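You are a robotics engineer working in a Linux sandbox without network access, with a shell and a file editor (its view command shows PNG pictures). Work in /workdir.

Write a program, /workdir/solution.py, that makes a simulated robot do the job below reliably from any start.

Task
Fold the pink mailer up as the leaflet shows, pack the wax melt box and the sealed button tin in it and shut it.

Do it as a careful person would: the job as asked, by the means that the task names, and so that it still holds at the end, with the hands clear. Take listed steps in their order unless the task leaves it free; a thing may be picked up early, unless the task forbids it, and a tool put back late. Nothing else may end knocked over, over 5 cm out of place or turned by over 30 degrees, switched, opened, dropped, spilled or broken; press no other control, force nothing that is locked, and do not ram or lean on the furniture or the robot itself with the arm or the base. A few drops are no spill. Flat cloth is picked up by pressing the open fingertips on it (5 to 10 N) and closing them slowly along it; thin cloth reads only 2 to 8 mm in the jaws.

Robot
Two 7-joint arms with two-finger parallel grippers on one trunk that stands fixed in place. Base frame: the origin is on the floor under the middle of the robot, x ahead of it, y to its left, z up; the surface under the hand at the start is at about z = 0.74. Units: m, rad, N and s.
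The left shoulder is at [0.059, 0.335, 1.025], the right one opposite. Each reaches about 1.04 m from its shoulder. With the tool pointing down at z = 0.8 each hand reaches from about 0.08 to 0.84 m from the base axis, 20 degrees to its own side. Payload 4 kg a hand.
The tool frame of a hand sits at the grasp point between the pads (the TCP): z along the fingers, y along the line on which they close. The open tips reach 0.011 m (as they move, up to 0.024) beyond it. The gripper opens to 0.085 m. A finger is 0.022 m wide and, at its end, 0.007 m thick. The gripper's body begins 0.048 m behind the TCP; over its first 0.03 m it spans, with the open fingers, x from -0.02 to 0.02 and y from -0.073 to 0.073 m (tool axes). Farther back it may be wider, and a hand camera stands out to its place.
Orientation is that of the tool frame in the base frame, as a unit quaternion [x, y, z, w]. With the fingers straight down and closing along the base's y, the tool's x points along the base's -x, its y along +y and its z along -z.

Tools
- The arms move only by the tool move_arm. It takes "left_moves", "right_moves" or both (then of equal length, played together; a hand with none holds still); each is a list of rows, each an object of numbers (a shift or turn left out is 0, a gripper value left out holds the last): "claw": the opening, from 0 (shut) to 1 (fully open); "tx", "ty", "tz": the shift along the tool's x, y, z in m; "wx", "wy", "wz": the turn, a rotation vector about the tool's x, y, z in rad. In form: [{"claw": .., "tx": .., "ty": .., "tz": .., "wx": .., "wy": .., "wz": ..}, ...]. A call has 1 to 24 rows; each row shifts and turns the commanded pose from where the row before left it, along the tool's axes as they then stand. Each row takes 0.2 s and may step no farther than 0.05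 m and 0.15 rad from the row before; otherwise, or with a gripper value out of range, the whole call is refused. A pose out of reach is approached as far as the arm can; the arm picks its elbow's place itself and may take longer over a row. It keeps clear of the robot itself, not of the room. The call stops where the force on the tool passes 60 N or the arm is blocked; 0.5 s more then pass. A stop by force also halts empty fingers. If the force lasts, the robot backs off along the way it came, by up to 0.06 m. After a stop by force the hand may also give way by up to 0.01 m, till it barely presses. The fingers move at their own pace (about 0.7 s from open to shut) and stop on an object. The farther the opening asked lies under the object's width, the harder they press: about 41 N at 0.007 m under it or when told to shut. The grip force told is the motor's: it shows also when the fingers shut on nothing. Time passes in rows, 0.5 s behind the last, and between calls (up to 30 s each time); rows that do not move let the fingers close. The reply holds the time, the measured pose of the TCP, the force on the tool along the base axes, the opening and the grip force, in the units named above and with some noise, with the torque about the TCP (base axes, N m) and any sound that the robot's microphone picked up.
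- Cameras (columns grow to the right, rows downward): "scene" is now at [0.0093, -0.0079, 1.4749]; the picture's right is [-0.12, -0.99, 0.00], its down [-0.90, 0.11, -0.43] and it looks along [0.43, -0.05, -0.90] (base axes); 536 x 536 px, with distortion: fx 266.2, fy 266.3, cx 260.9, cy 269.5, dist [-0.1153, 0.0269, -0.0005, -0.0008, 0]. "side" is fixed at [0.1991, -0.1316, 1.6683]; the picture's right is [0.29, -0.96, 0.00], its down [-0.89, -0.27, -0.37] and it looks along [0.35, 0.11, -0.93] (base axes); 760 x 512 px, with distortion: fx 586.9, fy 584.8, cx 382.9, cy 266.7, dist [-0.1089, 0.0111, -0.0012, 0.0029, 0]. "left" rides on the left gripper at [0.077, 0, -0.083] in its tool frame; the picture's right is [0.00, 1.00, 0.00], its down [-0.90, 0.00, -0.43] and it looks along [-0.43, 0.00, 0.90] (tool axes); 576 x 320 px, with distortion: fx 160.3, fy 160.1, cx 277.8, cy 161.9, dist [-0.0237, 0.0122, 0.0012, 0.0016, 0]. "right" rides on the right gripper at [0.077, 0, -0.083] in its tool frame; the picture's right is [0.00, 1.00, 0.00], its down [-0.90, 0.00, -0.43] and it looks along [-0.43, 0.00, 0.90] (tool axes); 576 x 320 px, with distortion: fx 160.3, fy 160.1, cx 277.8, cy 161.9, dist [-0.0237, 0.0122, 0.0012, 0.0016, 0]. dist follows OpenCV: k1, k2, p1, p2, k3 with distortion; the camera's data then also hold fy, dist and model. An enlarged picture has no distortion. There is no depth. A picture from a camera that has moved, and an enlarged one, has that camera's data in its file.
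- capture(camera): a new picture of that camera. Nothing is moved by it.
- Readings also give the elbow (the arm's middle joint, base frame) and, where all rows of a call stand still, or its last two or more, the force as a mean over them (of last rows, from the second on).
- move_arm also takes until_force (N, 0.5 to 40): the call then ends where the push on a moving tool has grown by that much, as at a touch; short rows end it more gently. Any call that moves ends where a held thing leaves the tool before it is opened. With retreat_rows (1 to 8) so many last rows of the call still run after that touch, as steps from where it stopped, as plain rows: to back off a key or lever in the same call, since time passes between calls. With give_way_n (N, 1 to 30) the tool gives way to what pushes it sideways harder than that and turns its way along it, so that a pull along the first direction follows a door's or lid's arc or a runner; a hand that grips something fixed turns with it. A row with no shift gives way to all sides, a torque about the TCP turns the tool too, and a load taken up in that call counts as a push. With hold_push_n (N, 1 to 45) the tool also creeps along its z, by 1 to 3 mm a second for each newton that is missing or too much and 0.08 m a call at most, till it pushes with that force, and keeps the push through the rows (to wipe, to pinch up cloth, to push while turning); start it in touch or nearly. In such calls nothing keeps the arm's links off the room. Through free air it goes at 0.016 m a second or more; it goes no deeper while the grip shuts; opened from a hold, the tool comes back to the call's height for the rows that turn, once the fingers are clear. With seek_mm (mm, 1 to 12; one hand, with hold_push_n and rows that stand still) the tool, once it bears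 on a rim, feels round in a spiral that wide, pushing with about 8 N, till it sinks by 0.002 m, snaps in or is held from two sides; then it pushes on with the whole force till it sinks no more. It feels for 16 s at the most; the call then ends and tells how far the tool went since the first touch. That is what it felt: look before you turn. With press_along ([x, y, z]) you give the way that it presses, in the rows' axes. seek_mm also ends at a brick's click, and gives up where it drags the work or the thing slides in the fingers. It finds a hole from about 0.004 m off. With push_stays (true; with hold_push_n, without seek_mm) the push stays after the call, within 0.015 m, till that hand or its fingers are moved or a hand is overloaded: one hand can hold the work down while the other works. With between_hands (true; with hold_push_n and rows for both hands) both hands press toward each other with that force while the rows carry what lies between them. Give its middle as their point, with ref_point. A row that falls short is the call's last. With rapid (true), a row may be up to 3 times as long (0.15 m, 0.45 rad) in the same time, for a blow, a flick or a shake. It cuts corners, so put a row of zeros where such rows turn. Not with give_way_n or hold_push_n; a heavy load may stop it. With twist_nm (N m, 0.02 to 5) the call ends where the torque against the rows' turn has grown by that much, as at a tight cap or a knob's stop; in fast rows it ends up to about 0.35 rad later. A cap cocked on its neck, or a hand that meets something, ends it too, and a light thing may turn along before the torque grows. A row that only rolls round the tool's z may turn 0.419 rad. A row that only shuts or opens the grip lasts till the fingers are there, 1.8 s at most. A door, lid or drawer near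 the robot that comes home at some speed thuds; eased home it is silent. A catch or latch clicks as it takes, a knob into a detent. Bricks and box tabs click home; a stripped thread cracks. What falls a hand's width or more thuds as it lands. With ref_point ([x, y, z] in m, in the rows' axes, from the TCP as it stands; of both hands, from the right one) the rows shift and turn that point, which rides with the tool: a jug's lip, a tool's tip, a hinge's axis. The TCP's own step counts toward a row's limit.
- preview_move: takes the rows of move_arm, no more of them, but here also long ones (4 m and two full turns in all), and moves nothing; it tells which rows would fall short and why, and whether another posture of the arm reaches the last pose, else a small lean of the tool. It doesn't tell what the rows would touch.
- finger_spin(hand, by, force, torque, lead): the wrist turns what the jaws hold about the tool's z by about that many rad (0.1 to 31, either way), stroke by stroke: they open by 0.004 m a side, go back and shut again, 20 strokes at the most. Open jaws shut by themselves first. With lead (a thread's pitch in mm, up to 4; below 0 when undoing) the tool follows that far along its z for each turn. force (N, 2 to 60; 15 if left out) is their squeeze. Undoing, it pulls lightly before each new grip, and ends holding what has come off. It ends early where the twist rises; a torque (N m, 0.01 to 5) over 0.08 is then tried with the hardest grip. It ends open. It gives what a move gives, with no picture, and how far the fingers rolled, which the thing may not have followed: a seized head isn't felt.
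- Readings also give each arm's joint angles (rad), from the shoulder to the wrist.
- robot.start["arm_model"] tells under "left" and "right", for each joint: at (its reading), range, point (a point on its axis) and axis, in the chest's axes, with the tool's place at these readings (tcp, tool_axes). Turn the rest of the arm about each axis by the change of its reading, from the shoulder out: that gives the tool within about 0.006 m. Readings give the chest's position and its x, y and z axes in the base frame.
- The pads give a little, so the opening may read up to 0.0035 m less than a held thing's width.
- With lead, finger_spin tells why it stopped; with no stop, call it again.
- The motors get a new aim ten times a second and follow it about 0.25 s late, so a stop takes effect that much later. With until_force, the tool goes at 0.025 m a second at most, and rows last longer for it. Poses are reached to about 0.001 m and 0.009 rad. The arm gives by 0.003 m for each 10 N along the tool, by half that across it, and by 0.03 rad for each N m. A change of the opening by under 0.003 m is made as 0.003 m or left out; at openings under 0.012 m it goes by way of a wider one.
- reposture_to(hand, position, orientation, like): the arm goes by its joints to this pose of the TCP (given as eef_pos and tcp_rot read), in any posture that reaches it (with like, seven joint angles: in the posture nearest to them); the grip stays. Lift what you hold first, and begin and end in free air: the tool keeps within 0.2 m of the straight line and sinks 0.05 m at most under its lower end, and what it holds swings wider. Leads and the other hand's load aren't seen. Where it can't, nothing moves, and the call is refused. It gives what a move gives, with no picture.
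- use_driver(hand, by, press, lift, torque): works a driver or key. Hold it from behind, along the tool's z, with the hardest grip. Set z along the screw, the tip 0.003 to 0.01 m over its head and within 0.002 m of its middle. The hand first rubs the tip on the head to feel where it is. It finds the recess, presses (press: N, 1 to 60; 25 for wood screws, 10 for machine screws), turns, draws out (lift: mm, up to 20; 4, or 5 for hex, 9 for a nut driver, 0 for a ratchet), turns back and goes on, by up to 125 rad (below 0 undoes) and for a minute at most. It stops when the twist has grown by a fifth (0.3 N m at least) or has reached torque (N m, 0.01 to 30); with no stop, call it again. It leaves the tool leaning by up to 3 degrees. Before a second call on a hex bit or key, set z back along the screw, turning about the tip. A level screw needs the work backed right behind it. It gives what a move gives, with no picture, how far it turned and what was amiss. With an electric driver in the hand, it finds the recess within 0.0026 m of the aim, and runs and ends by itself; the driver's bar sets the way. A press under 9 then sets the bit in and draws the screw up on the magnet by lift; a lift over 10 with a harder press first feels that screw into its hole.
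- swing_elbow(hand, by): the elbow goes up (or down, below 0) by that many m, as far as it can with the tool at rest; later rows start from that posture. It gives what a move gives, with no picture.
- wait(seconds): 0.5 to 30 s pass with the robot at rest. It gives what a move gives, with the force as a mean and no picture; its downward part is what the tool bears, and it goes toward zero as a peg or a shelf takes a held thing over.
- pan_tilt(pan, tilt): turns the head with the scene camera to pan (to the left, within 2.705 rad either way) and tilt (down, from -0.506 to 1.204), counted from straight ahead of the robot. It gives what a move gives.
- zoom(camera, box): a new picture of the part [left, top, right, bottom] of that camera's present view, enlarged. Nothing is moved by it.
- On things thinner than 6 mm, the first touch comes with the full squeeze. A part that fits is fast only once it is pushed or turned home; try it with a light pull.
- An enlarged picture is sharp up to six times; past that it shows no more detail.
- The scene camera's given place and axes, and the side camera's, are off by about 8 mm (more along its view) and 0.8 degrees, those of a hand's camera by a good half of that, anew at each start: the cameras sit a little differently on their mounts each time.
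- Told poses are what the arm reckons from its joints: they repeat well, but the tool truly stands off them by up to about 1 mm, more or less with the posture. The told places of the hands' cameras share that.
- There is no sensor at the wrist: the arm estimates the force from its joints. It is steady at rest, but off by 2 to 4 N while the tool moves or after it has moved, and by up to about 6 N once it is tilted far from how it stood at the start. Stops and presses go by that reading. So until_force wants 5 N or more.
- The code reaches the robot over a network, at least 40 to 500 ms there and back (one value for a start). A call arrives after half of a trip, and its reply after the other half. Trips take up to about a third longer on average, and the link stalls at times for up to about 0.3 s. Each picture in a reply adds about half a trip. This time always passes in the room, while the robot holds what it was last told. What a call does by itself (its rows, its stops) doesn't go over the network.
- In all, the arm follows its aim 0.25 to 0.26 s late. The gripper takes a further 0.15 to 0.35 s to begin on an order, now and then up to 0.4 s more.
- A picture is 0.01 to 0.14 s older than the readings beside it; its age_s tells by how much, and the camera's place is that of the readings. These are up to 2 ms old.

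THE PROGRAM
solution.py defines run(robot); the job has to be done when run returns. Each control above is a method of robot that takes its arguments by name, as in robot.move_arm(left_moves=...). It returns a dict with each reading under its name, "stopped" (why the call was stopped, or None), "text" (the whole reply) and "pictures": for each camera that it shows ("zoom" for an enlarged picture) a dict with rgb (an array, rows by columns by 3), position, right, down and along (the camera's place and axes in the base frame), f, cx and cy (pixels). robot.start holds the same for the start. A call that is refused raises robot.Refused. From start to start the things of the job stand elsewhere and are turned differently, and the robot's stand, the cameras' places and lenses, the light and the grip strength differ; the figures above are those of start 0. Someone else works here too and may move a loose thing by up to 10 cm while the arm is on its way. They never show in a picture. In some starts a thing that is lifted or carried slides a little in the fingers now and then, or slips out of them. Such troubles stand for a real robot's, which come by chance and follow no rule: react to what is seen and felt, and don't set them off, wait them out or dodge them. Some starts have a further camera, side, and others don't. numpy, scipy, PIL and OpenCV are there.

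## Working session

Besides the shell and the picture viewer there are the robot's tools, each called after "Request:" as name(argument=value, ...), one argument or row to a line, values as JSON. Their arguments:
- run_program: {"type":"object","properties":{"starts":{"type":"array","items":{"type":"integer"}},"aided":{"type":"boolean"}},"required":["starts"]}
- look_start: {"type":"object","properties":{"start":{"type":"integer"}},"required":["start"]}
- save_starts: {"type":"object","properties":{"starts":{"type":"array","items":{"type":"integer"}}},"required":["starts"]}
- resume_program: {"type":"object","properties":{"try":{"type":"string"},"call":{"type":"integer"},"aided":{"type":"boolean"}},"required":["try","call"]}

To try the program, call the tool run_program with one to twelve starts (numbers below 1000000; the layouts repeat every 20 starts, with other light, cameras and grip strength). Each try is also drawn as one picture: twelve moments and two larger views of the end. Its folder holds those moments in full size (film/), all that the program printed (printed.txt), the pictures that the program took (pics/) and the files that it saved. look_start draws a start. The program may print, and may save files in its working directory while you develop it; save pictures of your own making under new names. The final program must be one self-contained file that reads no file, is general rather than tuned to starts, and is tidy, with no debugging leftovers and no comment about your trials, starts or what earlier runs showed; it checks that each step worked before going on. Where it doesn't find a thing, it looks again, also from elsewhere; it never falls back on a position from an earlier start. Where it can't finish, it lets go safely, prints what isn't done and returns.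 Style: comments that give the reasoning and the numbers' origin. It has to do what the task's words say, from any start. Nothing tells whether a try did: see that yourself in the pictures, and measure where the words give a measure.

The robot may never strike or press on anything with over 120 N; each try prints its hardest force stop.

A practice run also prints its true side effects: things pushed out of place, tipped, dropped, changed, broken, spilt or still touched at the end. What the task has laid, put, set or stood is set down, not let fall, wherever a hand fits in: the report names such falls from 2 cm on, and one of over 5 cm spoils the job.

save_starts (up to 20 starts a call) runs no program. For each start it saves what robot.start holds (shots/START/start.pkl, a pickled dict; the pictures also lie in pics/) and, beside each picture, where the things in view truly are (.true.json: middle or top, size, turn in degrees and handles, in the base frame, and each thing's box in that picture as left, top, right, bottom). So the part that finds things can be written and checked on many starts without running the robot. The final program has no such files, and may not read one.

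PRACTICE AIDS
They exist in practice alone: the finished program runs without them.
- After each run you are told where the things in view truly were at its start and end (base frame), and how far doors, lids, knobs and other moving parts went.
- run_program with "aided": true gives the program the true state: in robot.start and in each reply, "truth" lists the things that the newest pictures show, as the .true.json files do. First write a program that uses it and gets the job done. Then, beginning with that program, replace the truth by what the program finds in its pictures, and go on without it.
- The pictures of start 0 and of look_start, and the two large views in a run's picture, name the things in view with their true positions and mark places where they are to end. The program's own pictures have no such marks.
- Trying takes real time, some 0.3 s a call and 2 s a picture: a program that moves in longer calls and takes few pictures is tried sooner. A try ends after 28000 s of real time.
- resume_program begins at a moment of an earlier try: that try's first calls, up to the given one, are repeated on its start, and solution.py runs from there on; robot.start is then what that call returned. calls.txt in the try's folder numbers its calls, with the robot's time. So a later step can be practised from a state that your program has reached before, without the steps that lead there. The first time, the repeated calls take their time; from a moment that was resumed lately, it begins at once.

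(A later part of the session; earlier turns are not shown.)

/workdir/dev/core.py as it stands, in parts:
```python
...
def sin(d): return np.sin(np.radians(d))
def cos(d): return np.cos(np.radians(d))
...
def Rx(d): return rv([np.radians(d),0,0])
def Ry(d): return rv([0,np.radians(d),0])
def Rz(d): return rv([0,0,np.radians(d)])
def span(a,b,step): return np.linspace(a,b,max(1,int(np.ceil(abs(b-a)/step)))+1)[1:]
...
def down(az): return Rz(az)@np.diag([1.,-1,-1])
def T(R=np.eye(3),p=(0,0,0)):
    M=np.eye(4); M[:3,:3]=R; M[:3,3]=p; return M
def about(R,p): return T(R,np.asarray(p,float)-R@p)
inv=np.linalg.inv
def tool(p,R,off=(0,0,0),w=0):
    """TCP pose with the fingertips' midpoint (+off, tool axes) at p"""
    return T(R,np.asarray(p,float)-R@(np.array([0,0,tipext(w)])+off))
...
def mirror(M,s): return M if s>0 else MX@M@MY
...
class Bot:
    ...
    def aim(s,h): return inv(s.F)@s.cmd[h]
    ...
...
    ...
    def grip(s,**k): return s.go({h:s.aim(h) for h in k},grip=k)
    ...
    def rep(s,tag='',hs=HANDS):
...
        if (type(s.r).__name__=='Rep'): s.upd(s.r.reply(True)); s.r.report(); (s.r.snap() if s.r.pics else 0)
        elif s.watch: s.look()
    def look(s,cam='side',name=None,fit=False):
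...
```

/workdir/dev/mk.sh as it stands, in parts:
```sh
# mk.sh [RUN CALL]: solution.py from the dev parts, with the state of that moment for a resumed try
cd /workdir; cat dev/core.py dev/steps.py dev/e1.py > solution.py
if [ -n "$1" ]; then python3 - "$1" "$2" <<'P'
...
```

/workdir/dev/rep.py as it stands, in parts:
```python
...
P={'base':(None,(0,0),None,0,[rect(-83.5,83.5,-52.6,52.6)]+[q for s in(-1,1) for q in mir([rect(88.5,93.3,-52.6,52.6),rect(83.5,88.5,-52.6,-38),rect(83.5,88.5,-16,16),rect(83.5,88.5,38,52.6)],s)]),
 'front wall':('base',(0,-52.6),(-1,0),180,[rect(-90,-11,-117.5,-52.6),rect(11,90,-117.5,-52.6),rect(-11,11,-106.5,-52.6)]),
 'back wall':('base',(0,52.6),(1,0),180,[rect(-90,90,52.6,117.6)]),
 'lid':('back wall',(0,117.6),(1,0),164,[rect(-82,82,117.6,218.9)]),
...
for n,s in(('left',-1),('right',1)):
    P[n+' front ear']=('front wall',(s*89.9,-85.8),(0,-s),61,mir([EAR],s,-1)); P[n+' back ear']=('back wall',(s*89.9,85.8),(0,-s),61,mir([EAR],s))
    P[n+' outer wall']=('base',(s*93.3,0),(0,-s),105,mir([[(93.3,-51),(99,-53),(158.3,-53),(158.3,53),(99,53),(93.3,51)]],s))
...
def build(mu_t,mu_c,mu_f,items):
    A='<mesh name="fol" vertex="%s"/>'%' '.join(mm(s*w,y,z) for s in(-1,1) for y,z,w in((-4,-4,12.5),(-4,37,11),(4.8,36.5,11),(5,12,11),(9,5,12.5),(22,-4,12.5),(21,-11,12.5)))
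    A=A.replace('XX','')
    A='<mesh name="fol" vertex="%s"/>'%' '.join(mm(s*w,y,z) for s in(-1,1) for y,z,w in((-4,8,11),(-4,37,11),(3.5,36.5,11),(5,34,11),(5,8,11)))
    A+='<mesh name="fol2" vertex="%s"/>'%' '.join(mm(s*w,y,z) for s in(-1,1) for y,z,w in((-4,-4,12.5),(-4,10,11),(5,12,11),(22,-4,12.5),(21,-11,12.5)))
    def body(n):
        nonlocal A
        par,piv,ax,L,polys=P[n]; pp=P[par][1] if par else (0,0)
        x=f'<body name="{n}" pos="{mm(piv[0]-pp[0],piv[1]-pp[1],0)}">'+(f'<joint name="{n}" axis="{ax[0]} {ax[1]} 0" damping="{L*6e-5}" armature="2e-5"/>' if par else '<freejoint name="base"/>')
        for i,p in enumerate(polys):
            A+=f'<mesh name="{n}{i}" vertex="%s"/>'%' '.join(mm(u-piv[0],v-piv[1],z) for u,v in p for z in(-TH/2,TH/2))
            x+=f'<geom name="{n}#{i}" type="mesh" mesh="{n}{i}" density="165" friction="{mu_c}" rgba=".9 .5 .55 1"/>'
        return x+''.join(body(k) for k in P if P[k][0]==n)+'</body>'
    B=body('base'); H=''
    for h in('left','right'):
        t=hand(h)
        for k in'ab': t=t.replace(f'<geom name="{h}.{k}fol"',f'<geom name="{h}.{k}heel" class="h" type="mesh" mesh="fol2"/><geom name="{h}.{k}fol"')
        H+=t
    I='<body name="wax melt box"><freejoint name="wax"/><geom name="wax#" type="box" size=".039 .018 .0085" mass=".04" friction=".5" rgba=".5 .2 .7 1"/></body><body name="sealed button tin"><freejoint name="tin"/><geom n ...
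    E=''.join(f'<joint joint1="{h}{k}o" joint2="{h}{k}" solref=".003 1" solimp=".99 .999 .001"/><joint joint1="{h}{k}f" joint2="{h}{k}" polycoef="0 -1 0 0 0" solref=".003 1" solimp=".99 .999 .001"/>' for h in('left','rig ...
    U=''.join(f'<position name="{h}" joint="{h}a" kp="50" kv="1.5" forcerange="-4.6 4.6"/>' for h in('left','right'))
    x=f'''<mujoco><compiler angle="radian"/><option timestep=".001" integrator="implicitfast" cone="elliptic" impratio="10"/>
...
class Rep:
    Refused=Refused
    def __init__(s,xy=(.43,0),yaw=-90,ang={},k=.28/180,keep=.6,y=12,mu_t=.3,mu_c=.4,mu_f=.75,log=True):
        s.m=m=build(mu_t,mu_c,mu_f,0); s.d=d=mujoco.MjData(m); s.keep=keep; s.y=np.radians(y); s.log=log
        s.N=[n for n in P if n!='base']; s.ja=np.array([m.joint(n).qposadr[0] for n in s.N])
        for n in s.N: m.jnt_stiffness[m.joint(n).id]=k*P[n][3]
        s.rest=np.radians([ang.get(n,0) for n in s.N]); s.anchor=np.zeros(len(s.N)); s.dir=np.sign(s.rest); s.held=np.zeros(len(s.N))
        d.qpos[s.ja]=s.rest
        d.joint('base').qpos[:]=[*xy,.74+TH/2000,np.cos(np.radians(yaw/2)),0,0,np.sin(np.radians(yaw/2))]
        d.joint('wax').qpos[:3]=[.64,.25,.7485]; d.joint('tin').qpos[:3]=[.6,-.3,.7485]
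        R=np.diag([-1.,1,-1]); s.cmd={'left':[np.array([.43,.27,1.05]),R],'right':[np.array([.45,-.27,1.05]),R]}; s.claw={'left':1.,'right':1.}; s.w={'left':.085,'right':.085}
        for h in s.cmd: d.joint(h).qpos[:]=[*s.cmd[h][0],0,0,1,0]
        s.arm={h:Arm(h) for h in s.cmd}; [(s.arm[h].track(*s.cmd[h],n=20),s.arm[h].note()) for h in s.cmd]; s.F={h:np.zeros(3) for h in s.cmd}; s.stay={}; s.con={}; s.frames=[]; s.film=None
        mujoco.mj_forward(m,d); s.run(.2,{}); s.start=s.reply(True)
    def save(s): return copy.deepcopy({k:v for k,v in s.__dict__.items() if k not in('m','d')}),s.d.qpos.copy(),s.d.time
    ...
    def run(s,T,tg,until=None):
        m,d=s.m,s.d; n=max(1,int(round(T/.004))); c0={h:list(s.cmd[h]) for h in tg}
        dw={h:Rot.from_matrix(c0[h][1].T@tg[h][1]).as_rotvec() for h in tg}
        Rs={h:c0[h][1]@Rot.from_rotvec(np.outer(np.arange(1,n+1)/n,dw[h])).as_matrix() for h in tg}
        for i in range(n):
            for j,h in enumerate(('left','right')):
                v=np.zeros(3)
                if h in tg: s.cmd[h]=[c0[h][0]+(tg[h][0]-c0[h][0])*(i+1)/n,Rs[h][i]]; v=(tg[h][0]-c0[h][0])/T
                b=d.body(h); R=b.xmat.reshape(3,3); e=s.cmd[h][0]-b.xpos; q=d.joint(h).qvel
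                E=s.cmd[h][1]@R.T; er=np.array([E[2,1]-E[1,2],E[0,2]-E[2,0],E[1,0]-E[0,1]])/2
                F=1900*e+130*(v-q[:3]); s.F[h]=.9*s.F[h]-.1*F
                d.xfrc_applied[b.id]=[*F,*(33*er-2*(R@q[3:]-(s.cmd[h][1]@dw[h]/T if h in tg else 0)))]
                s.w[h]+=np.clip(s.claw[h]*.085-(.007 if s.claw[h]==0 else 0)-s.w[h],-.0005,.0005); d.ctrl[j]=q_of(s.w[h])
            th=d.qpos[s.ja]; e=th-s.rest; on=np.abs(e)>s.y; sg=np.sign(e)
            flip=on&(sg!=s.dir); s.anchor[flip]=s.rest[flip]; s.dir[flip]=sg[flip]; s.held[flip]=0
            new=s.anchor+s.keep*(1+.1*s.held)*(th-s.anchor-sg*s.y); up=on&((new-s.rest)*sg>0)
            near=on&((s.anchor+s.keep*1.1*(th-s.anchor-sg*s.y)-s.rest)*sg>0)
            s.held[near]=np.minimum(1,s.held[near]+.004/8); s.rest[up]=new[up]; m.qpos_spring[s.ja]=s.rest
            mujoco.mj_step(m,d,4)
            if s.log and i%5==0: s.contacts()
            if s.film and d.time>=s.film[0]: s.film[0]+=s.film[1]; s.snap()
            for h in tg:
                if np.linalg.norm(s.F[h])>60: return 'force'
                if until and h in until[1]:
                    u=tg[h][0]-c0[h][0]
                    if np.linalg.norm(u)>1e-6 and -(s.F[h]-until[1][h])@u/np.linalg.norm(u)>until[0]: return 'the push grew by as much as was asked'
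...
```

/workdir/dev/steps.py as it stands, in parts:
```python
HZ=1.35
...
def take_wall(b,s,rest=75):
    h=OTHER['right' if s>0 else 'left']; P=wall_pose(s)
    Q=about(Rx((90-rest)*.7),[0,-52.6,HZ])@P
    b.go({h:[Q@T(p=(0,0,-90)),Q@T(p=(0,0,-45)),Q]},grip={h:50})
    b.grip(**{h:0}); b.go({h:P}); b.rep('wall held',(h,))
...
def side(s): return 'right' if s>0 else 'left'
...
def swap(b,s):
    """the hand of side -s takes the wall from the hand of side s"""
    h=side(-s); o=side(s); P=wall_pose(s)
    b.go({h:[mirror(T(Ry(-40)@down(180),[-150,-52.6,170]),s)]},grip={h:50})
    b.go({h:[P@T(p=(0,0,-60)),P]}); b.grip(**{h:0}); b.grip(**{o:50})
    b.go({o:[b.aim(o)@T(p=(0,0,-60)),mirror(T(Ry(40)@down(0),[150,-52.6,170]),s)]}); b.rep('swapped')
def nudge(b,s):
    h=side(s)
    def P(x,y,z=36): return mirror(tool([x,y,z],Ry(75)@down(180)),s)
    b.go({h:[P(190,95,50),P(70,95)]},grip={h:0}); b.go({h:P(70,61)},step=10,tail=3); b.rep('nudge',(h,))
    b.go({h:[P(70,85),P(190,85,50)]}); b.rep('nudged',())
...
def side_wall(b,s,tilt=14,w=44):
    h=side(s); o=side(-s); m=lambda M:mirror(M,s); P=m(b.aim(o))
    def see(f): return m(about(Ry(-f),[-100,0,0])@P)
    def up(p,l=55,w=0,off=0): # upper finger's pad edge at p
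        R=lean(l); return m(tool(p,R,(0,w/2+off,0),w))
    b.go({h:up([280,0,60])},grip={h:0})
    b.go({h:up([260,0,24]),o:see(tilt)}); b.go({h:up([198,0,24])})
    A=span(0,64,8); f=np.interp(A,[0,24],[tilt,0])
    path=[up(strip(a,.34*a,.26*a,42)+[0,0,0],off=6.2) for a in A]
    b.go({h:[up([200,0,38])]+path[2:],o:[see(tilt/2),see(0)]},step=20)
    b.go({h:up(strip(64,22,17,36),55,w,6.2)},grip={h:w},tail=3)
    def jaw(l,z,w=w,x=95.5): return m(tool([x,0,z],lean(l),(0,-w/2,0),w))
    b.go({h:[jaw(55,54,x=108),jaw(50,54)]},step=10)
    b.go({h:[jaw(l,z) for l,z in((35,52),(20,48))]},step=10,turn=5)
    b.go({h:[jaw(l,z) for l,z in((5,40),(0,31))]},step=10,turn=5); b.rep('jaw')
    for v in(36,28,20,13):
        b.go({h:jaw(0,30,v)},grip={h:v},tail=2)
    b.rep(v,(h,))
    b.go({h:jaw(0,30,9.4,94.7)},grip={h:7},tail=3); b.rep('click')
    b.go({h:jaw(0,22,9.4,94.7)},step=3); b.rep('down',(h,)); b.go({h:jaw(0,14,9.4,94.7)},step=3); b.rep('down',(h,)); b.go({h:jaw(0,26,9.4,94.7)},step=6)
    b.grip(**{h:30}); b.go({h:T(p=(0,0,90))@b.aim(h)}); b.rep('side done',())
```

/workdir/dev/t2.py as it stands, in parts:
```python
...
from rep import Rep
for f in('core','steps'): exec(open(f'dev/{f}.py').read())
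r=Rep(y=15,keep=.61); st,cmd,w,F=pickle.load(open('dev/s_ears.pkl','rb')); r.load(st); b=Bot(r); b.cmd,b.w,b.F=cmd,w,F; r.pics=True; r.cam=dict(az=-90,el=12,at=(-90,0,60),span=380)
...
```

```bash
cd /workdir; python3 - <<'E'
s=open('dev/rep.py').read()
i=s.index("            th=d.qpos[s.ja]; e=th-s.rest"); j=s.index("            mujoco.mj_step(m,d,4)")
s=s[:i]+'''            th=d.qpos[s.ja]; s.E=np.maximum(s.E,(1-s.keep)*np.abs(th)+s.y); s.rest=np.clip(s.rest,th-s.E,th+s.E); m.qpos_spring[s.ja]=s.rest
'''+s[j:]
s=s.replace("k=.28/180,keep=.6,y=12","k=.25/180,keep=.54,y=3")
s=s.replace("for n in s.N: m.jnt_stiffness[m.joint(n).id]=k*P[n][3]","for n in s.N: m.jnt_stiffness[m.joint(n).id]=k*P[n][3]; a=m.joint(n).dofadr[0]; m.dof_frictionloss[a]=k*P[n][3]*s.y; m.dof_solimp[a,:2]=.999,.9999")
s=s.replace("s.anchor=np.zeros(len(s.N));","s.E=np.abs(s.rest)*(1-keep)/keep;")
s=s.replace("d.joint('tin').qpos[:3]=[.6,-.3,.7485]","d.joint('tin').qpos[:3]=[.62,-.27,.7485]")
open('dev/rep.py','w').write(s)
s=open('dev/steps.py').read()
s=s.replace("b.go({h:jaw(0,22,9.4,94.7)},step=3); b.rep('down',(h,)); b.go({h:jaw(0,14,9.4,94.7)},step=3); b.rep('down',(h,)); b.go({h:jaw(0,26,9.4,94.7)},step=6)","b.go({h:jaw(0,14,9.4,94.7)},step=3); b.rep('down',(h,)); b.go({h:jaw(0,21,9.4,94.7)},step=6)")
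s=s.replace("step=10,turn=5); b.rep('jaw')","step=10,turn=5)").replace("\n    b.rep(v,(h,))","").replace("tail=3); b.rep('click')","tail=3)").replace("tail=3); b.rep('nudge',(h,))","tail=3)")
s+='''def let_go(b,s):
    o=side(-s); b.grip(**{o:50}); b.go({o:[b.aim(o)@T(p=(0,0,-60)),mirror(T(Ry(-25)@down(180),[-150,-52.6,190]),s)]})
def pack(b,h,name,x,width):
    t=b.truth[name]; c=(inv(b.F)@[*np.array(t['centre'])*1000,1])[:3]; yaw=t['yaw']-np.degrees(np.arctan2(b.F[1,0],b.F[0,0]))
    if 'tin' in name: az=-90
    else: az=(yaw+180-20)%180-180+20+(0 if h=='left' else -40)
    def P(p,z,az,w=width): return tool([p[0],p[1],z],down(az),w=w)
    b.go({h:[P(c,170,az),P(c,50,az),P(c,6,az)]},grip={h:width+25}); b.grip(**{h:width-3}); b.rep('took',(h,))
    b.go({h:[P(c,60,az),P(c,130,az),P((x,-5),130,-90),P((x,4),80,-90),P((x,4),20,-90)]}); b.go({h:P((x,4),8.7,-90)},step=5); b.rep('set',(h,))
    b.grip(**{h:width+8}); b.go({h:[P((x,4),60,-90),P((x,-5),130,-90),P((SIGN[h]*200,-20),170,-90)]}); b.rep('packed',())
def lidf(l,f=None):
    """frame of the flat blank's lid (or flap), carried to where it stands"""
    M=about(Rx(90),[0,52.6,HZ])@about(Rx(l),[0,117.6,HZ])
    return M if f is None else M@about(Rx(f),[0,218.9,HZ])
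def flap(b,l=-27,top=110):
    W=T(Ry(90)@down(90),[74,246,HZ]); h='right'
    b.go({h:[T(p=(130,0,0))@lidf(l,0)@W,T(p=(70,0,0))@lidf(l,0)@W,lidf(l,0)@W]},grip={h:70}); b.grip(right=0); b.rep('flap held',(h,))
    b.go({h:[lidf(l,f)@W for f in span(0,top,8)]},tail=2); b.rep('flap',(h,))
    b.go({h:[lidf(l,f)@W for f in span(top,62,8)]}); b.grip(right=30); b.go({h:T(p=(110,0,0))@b.aim(h)}); b.rep('flap done',())
def wing(b,s,l=-27,w=42):
    h=side(s)
    def P(x,g,w=w): return mirror(lidf(l)@tool([x,177,HZ+g],Ry(90)@down(90),(0,w/2,0),w),s) # front pad's face g before the lid
    b.go({h:[P(190,-30),P(120,-30)]},grip={h:w})
    b.go({h:[P(120,5),P(114,22),P(102,37),P(85,39),P(50,37)]},step=12); b.rep('wing',(h,))
    b.go({h:P(48,9,12)},grip={h:12},tail=4); b.rep('wing',(h,))
    b.go({h:P(48,40,55)},grip={h:55},tail=2); b.go({h:P(190,40,55)}); b.rep('wing done',())
def steady(b,s,n=25):
    h=side(s)
    def P(z): return mirror(tool([98.5,0,z],Ry(18)@down(0),w=62),s)
    b.go({h:[T(p=(s*50,0,0))@P(170),P(100),P(75)]},grip={h:62}); b.go({h:P(67-n/2.2)},step=5); b.rep('steady',(h,))
def shut(b,l0=-27):
    h='right'; X=50
    def bars(l,f,w=44,r=None):
        """pad edges on the lid's and the flap's outer faces, w apart"""
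        k=HZ*np.tan(np.radians(f/2))
        r=w/2/cos(f/2) if r is None else r; a=-r*cos(f)+np.sqrt(w*w-(r*sin(f))**2)
        A=(lidf(l)@[X,218.9+k-a,0,1])[:3]; B=(lidf(l,f)@[X,218.9-k+r,0,1])[:3]
        y=(B-A)/w; z=np.array([-1.,0,0]); R=np.c_[np.cross(y,z),y,z]
        if R[:,0]@np.cross(y,[1,0,0])<0: R=R@Rz(180)
        return tool((A+B)/2,R,(-11,0,0),w)
    S=bars(l0-12,50)
    b.go({h:[T(p=(130,0,0))@S,S]},grip={h:44}); b.rep('behind',(h,))
    b.go({h:[bars(l,58) for l in span(l0-12,45,6)]}); b.rep('lid',(h,))
    b.go({h:[bars(45+(f-58)*.1,f) for f in span(58,112,6)]}); b.rep('flap in',(h,))
    b.go({h:[bars(l,112) for l in span(50.4,64,3)]}); b.rep('tip in',(h,))
    def bar(l,w=75): return lidf(l)@tool([X,185,0],Ry(90)@down(90)@Rz(0),(0,0,0),w)
    E=b.aim(h); E=E@T(p=(0,0,0))
    return E
'''
open('dev/steps.py','w').write(s)
E
cat > dev/t1.py <<'E'
import sys,pickle; sys.path.insert(0,'dev')
from rep import Rep
for f in('core','steps'): exec(open(f'dev/{f}.py').read())
r=Rep(ang={'front wall':72,'back wall':87,'lid':-25,**{s+k:v for s in('left ','right ') for k,v in(('back ear',84),('front ear',78))}}); r.pics=False; b=Bot(r); b.look(fit=True)
b.go({'right':T(Ry(40)@down(0),[150,-52.6,170])}); take_wall(b,-1); nudge(b,-1); side_wall(b,-1); swap(b,1); side_wall(b,1); let_go(b,1)
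b.go({'right':tool([200,-20,170],down(-90))})
pack(b,'left','wax melt box',-30,36); pack(b,'right','sealed button tin',26,48); print([(inv(b.F)@[*b.truth[k]['centre']*1000,1]) for k in('wax melt box','sealed button tin')])
pickle.dump((r.save(),b.cmd,b.w,b.F),open('dev/s_pack.pkl','wb'))
E
python3 dev/t1.py | cut -c1-260 | tail -25
```

```text
[47 71s] down r:(90,-0.1,20) e(0.1,-0.1,6.3) F(0.2,-0.2,12) w9.2
    C: base-Linner 2, base-Rinner 15, Lbe-Linner 1, Lbe-Ltop 1, Lfe-Linner 3, Lfe-Louter 1, Rbe-Rinner 1, Rbe-Router 1, Rbe-Rtop 7, Rfe-Rinner 2, Rfe-Router 8, Rfe-Rtop 2, R.afol-Rinner 1, R.apad-Rinner 17, R.bpad-Rinner 1, R.bpad-Router 19, R.bpad-Rtop 11
    A: front 90/72, back 87/87, lid -26/-25, Lfe 89/78, Lbe 89/84, Louter 89/45, Ltop 87/47, Linner 91/51, Rfe 89/78, Rbe 89/84, Router 89/46, Rtop 92/47, Rinner 89/51 | base [430.1   0.5 741.4] [-90.   0.  -0.]
[50 73s] side done
    C: base-Linner 2, base-Rinner 3, Lbe-Linner 0, Lfe-Linner 2, Lfe-Louter 1, Rbe-Rinner 1, Rbe-Rtop 4, Rfe-Rinner 2, Rfe-Router 1, R.apad-Rinner 11, R.bpad-Router 9
    A: front 89/72, back 87/87, lid -25/-25, Lfe 89/78, Lbe 89/84, Louter 89/45, Ltop 87/47, Linner 91/51, Rfe 89/78, Rbe 89/84, Router 89/46, Rtop 88/47, Rinner 90/51 | base [430.1   0.3 741.8] [-90.   -0.   -0.5]
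[56 85s] took l:(-250,210,6.0) e(-0.0,0.0,-0.0) F(-0.0,0.0,-0.0) w35.9
    C: base-Linner 2, base-Rinner 2, Lbe-Linner 1, Lfe-Linner 1, Lfe-Louter 1, L.apad-front 35, L.apad-wax 13, L.bpad-front 35, L.bpad-wax 13, Rbe-Rinner 1, Rfe-Rinner 1, Rfe-Router 1
    A: front 86/72, back 87/87, lid -26/-25, Lfe 89/78, Lbe 89/84, Louter 89/45, Ltop 87/47, Linner 91/51, Rfe 89/78, Rbe 89/84, Router 89/46, Rtop 88/47, Rinner 91/51 | base [430.    0.3 741.3] [-90.  -0.  -0.]
[58 89s] set l:(-30,4.0,8.5) e(-0.0,-0.0,-0.2) F(0.0,-0.0,-0.4) w35.9
    C: base-Linner 2, base-Rinner 2, Lbe-Linner 1, Lfe-Linner 1, Lfe-Louter 1, Lfe-Ltop 1, L.apad-wax 13, L.bpad-Lwing 1, L.bpad-wax 12, Rbe-Rinner 1, Rbe-Router 0, Rfe-Rinner 1, Rfe-Router 0, Rfe-Rtop 2, wax-Lwing 2
    A: front 86/72, back 87/87, lid -25/-25, Lfe 89/78, Lbe 89/84, Louter 89/45, Ltop 87/47, Linner 91/51, Lwing 3/0, Rfe 89/78, Rbe 89/84, Router 89/46, Rtop 88/47, Rinner 91/51 | base [ 350.5 -153.9  741.3] [-72.2  -0.   -0. ]
[60 91s] packed
    C: base-Linner 2, base-Rinner 2, Lbe-Linner 1, Lfe-Linner 1, Lfe-Louter 0, Lfe-Ltop 1, L.apad-wax 10, L.bpad-wax 10, Rbe-Rinner 1, Rfe-Rinner 1, Rfe-Router 0, Rfe-Rtop 2
    A: front 86/72, back 87/87, lid -25/-25, Lfe 89/78, Lbe 89/84, Louter 89/45, Ltop 87/47, Linner 91/51, Lwing 2/0, Rfe 89/78, Rbe 89/84, Router 89/46, Rtop 87/47, Rinner 91/51 | base [ 350.5 -153.9  741.3] [-72.2   0.   -0. ]
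[62 94s] took r:(270,190,6.0) e(-0.0,-0.0,-0.0) F(-0.0,-0.0,-0.0) w48.0
    C: base-Linner 2, base-Rinner 2, Lbe-Linner 1, Lfe-Linner 1, Lfe-Louter 0, Lfe-Ltop 1, Rbe-Rinner 1, Rfe-Rinner 1, Rfe-Router 0, Rfe-Rtop 2, R.apad-tin 13, R.bpad-tin 13
    A: front 86/72, back 87/87, lid -27/-25, Lfe 89/78, Lbe 89/84, Louter 89/45, Ltop 87/47, Linner 91/51, Lwing 2/0, Rfe 89/78, Rbe 89/84, Router 89/46, Rtop 87/47, Rinner 91/51 | base [ 349.9 -154.4  741.3] [-72.  -0.  -0.]
[64 98s] set r:(26,4.0,8.5) e(-0.0,0.0,-0.2) F(-0.0,0.0,-0.4) w48.0
    C: base-Linner 2, base-Rinner 2, Lbe-Linner 1, Lbe-Louter 0, Lfe-Linner 1, Lfe-Louter 1, Lfe-Ltop 1, Rbe-Rinner 1, Rbe-Router 0, Rfe-Rinner 1, Rfe-Router 1, Rfe-Rtop 2, R.apad-tin 13, R.bcpl-flap 2, R.bpad-tin 13, R.cam-flap 0, R.palm-flap 2, R.stalk-flap 
    A: front 86/72, back 87/87, lid -27/-25, Lfe 89/78, Lbe 89/84, Louter 89/45, Ltop 87/47, Linner 92/51, Rfe 89/78, Rbe 89/84, Router 89/46, Rtop 87/47, Rinner 91/51 | base [ 203.8 -167.7  770.8] [-62.4   0.  -34.4]
[66 101s] packed
    C: base-Linner 2, base-Rinner 2, Lbe-Linner 1, Lfe-Linner 1, Lfe-Louter 0, Lfe-Ltop 1, Rbe-Rinner 1, Rfe-Rinner 1, Rfe-Router 0, Rfe-Rtop 2, R.apad-tin 11, R.bpad-tin 11
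    A: front 86/72, back 87/87, lid -22/-25, flap 3/0, Lfe 89/78, Lbe 89/84, Louter 89/45, Ltop 87/47, Linner 92/51, Rfe 89/78, Rbe 89/84, Router 89/46, Rtop 87/47, Rinner 91/51 | base [ 227.9 -155.6  789.9] [-62.2   0.  -67.5]
[array([-30.1,   4.1,   8.5,   1. ]), array([26. ,  4.1,  8.5,  1. ])]
```

```bash
cd /workdir; ls; ls dev runs; wc -l dev/*.py; cat dev/core.py
```

```text
dev
pics
runs
shots
solution.py
start0
dev:
cam.py
core.py
e1.py
geo.py
ik.py
lib0.py
m_scene.png
mk.sh
mont.py
p.sh
rect.png
rect.py
rep.py
s_back.pkl
s_ears.pkl
s_pack.pkl
steps.py
summ.py
t0.py
t1.py
t2.py
top.py
v.png

runs:
002_start0
003_start0
004_start0
005_start0
006_start0
007_start0
008_start0
009_start0
010_start0
011_start0
012_start0
013_start0
014_start0
015_start0
016_start0
017_start0
018_start0
019_start0
020_start0
021_start0
022_start0
023_start0
024_start0
025_start0
026_start14
026_start3
026_start6
027_start14
027_start3
027_start6
028_start0
029_start0
030_start0
    9 dev/cam.py
  101 dev/core.py
    2 dev/e1.py
   21 dev/geo.py
   24 dev/ik.py
  132 dev/lib0.py
   13 dev/mont.py
   15 dev/rect.py
  176 dev/rep.py
  150 dev/steps.py
   18 dev/summ.py
    4 dev/t0.py
    8 dev/t1.py
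    5 dev/t2.py
   12 dev/top.py
  690 total
import numpy as np, cv2
from scipy.spatial.transform import Rotation as Rot
np.set_printoptions(precision=1,suppress=True,linewidth=200)
HANDS=('left','right'); OTHER={'left':'right','right':'left'}; SIGN={'left':-1,'right':1}
def sin(d): return np.sin(np.radians(d))
def cos(d): return np.cos(np.radians(d))
def rv(v): return Rot.from_rotvec(v).as_matrix()
def Rx(d): return rv([np.radians(d),0,0])
def Ry(d): return rv([0,np.radians(d),0])
def Rz(d): return rv([0,0,np.radians(d)])
def span(a,b,step): return np.linspace(a,b,max(1,int(np.ceil(abs(b-a)/step)))+1)[1:]
def tipext(w): return 11+np.sqrt(57.5**2-(w/2-5.6)**2)-44
def down(az): return Rz(az)@np.diag([1.,-1,-1])
def T(R=np.eye(3),p=(0,0,0)):
    M=np.eye(4); M[:3,:3]=R; M[:3,3]=p; return M
def about(R,p): return T(R,np.asarray(p,float)-R@p)
inv=np.linalg.inv
def tool(p,R,off=(0,0,0),w=0):
    """TCP pose with the fingertips' midpoint (+off, tool axes) at p"""
    return T(R,np.asarray(p,float)-R@(np.array([0,0,tipext(w)])+off))
MX=np.diag([-1.,1,1,1]); MY=np.diag([1.,-1,1,1])
def mirror(M,s): return M if s>0 else MX@M@MY
def chart(M,h):
    z=M[:3,2]; v=np.array([z[1],-z[0],0]); v*=np.arctan2(np.hypot(*v[:2]),-z[2])/max(np.hypot(*v[:2]),1e-9); R=rv(-v)@M[:3,:3]
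    lo=135 if h=='left' else -135
    return np.array([*M[:3,3],*np.degrees(v[:2]),(np.degrees(np.arctan2(R[1,0],R[0,0]))-lo)%360+lo])
def unchart(c): return T(rv(np.radians([c[3],c[4],0]))@down(c[5]),c[:3])
STATE=None
class Bot:
    def __init__(s,robot):
        s.r=robot; s.last=robot.start; s.truth={}; s.upd(robot.start); s.F=np.eye(4)
        s.cmd={h:s.meas(h) for h in HANDS}; s.w={h:s.last[h+'_opening']*1000 for h in HANDS}; s.n=0; s.watch=True; s.states={}; s.sim=type(robot).__name__=='Rep'
        if STATE and not s.sim: s.n,cmd,s.w,F=STATE; s.cmd={h:np.array(v) for h,v in cmd.items()}; s.F=np.array(F)
    def keep(s):
        s.states[s.n]=(s.n,{h:v.tolist() for h,v in s.cmd.items()},{h:v if v is None else float(v) for h,v in s.w.items()},s.F.tolist())
        if not s.sim: open('states.txt','w').write(repr(s.states))
    def wait(s,t): s.last=s.r.wait(seconds=t); s.n+=1; s.keep()
    def upd(s,r):
        s.fresh=[]
        for t in r.get('truth') or []:
            k=t['name'].replace('pink mailer ',''); s.truth[k]=t; s.fresh.append(k)
    def meas(s,h): return T(Rot.from_quat(s.last[h+'_tcp_rot']).as_matrix(),np.array(s.last[h+'_eef_pos'])*1000)
    def at(s,h): return inv(s.F)@s.meas(h)
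    def aim(s,h): return inv(s.F)@s.cmd[h]
    def tip(s,h,off=(0,0,0)): return (s.at(h)@np.r_[np.array([0,0,tipext(s.last[h+'_opening']*1000)])+off,1])[:3]
    def force(s,h): return s.F[:3,:3].T@np.array(s.last[h+'_ft_force'])
    def go(s,paths,step=45,turn=8.4,grip={},tail=0,**kw):
        paths={h:[s.F@M for M in (p if isinstance(p,list) else [p])] for h,p in paths.items()}
        N=max(map(len,paths.values())); pick=lambda p,i:p[min(i,len(p)-1)] if isinstance(p,list) else p
        way=[{h:(pick(p,i),pick(grip.get(h),i)) for h,p in paths.items()} for i in range(N)]
        way+=[way[-1]]*tail
        while way:
            rows={h:[] for h in paths}; cur={h:s.cmd[h] for h in paths}; src=[]; w={h:s.w[h] for h in paths}
            for i,tg in enumerate(way):
                A={h:chart(cur[h],h) for h in paths}; D={h:chart(tg[h][0],h)-A[h] for h in paths}
                n=max(1,*(int(np.ceil(max(np.linalg.norm(d[:3])/step,(np.hypot(*d[3:5])+abs(d[5]))/turn)-1e-6)) for d in D.values()))
                for k in range(min(n,24-len(src))):
                    src.append(i+(k==n-1))
                    for h in paths:
                        M=unchart(A[h]+D[h]*(k+1)/n); E=inv(cur[h])@M; cur[h]=M
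                        row=dict(zip(('tx','ty','tz','wx','wy','wz'),map(float,np.round((*E[:3,3]/1000,*Rot.from_matrix(E[:3,:3]).as_rotvec()),8))))
                        if tg[h][1] is not None and tg[h][1]!=w[h]: w[h]=tg[h][1]; row['claw']=float(np.clip(w[h]/85,0,1))
                        rows[h].append(row)
                if len(src)==24: break
            r=s.last=s.r.move_arm(**{h+'_moves':rows[h] for h in rows},**kw); s.n+=1; s.w.update(w)
            extra=[l for l in r['text'].split('\n') if l and not l.startswith(('time_s','left_','right_','left joints allow','right joints allow','chest','head','stopped in'))]
            if extra: print('  >>',' | '.join(extra)[:300])
            for h in paths: s.cmd[h]=s.meas(h) if (r['stopped'] or 'hold_push_n' in kw) else cur[h]
            if r['stopped']:
                if 'as much as was asked' not in r['stopped']: print('  STOP',r['stopped'][:110])
                if 'left the tool' not in r['stopped']: break
                k=int(r['stopped'].split('row ')[1].split()[0]); way=way[([0]+src)[k-1]:]
                for h in paths: s.w[h]=None
            else: way=way[src[-1]:]
        s.keep(); return r
    def grip(s,**k): return s.go({h:s.aim(h) for h in k},grip=k)
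    def press(s,h,n):
        return s.go({h:s.aim(h)},hold_push_n=n,push_stays=True,tail=3,press_along=[float(v) for v in -s.cmd[h][2,:3]])
    def unpress(s,h,up=40):
        M=T(p=(0,0,up))@s.at(h)
        for _ in range(4):
            s.cmd[h]=s.meas(h); s.go({h:M},step=15); s.cmd[h]=s.meas(h)
            if abs(s.at(h)[2,3]-M[2,3])<8: break
    def rep(s,tag='',hs=HANDS):
        print(f"[{s.n} {s.last['time_s']:.0f}s] {tag}",*(f"{h[0]}:{ns(s.tip(h))} e{ns(s.at(h)[:3,3]-s.aim(h)[:3,3])} F{ns(s.force(h))} w{s.last[h+'_opening']*1000:.1f}" for h in hs))
        if (type(s.r).__name__=='Rep'): s.upd(s.r.reply(True)); s.r.report(); (s.r.snap() if s.r.pics else 0)
        elif s.watch: s.look()
    def look(s,cam='side',name=None,fit=False):
        r=s.r.capture(camera=cam); s.n+=1; s.upd(r)
        m=s.truth['pink mailer']
        if fit:
            piv={'front wall':(0,-52.6),'back wall':(0,52.6),'left outer wall':(-93.3,0),'right outer wall':(93.3,0)}
            for n,k in(('left',-1),('right',1)):
                if n+' outer wall' in s.fresh and abs(s.truth[n+' outer wall']['now'])<5: piv[n+' wall top']=(k*158.3,0); piv[n+' inner wall']=(k*165,0)
            A=np.array([(0,0)]+[v for k,v in piv.items() if k in s.fresh],float); B=np.array([m['centre'][:2]]+[s.truth[k]['pivot'][:2] for k in piv if k in s.fresh])*1000
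            a=A-A.mean(0);c=B-B.mean(0); th=np.degrees(np.arctan2((a[:,0]*c[:,1]-a[:,1]*c[:,0]).sum()+3000*sin(m['yaw']),(a*c).sum()+3000*cos(m['yaw'])))
            s.F=T(Rz(th),[*(B.mean(0)-Rz(th)[:2,:2]@A.mean(0)),740])
        s.keep()
        if not s.sim: print('  M',ns((inv(s.F)@[*np.array(m['centre'])*1000,1])[:3]),m['yaw'],m.get('tilt') or '',*[short(k)+'=%.0f'%s.truth[k]['now'] for k in sorted(s.fresh) if abs(s.truth[k].get('now',0))>1.5])
def ns(v): return '('+','.join('%.1f'%x if abs(x)<9.95 else '%.0f'%x for x in v)+')'
def short(k): return k.replace('right ','R').replace('left ','L').replace('wall top','top').replace(' wall','').replace('front ear','fe').replace('back ear','be').replace('lid wing','wing').replace('tuck ','')
```

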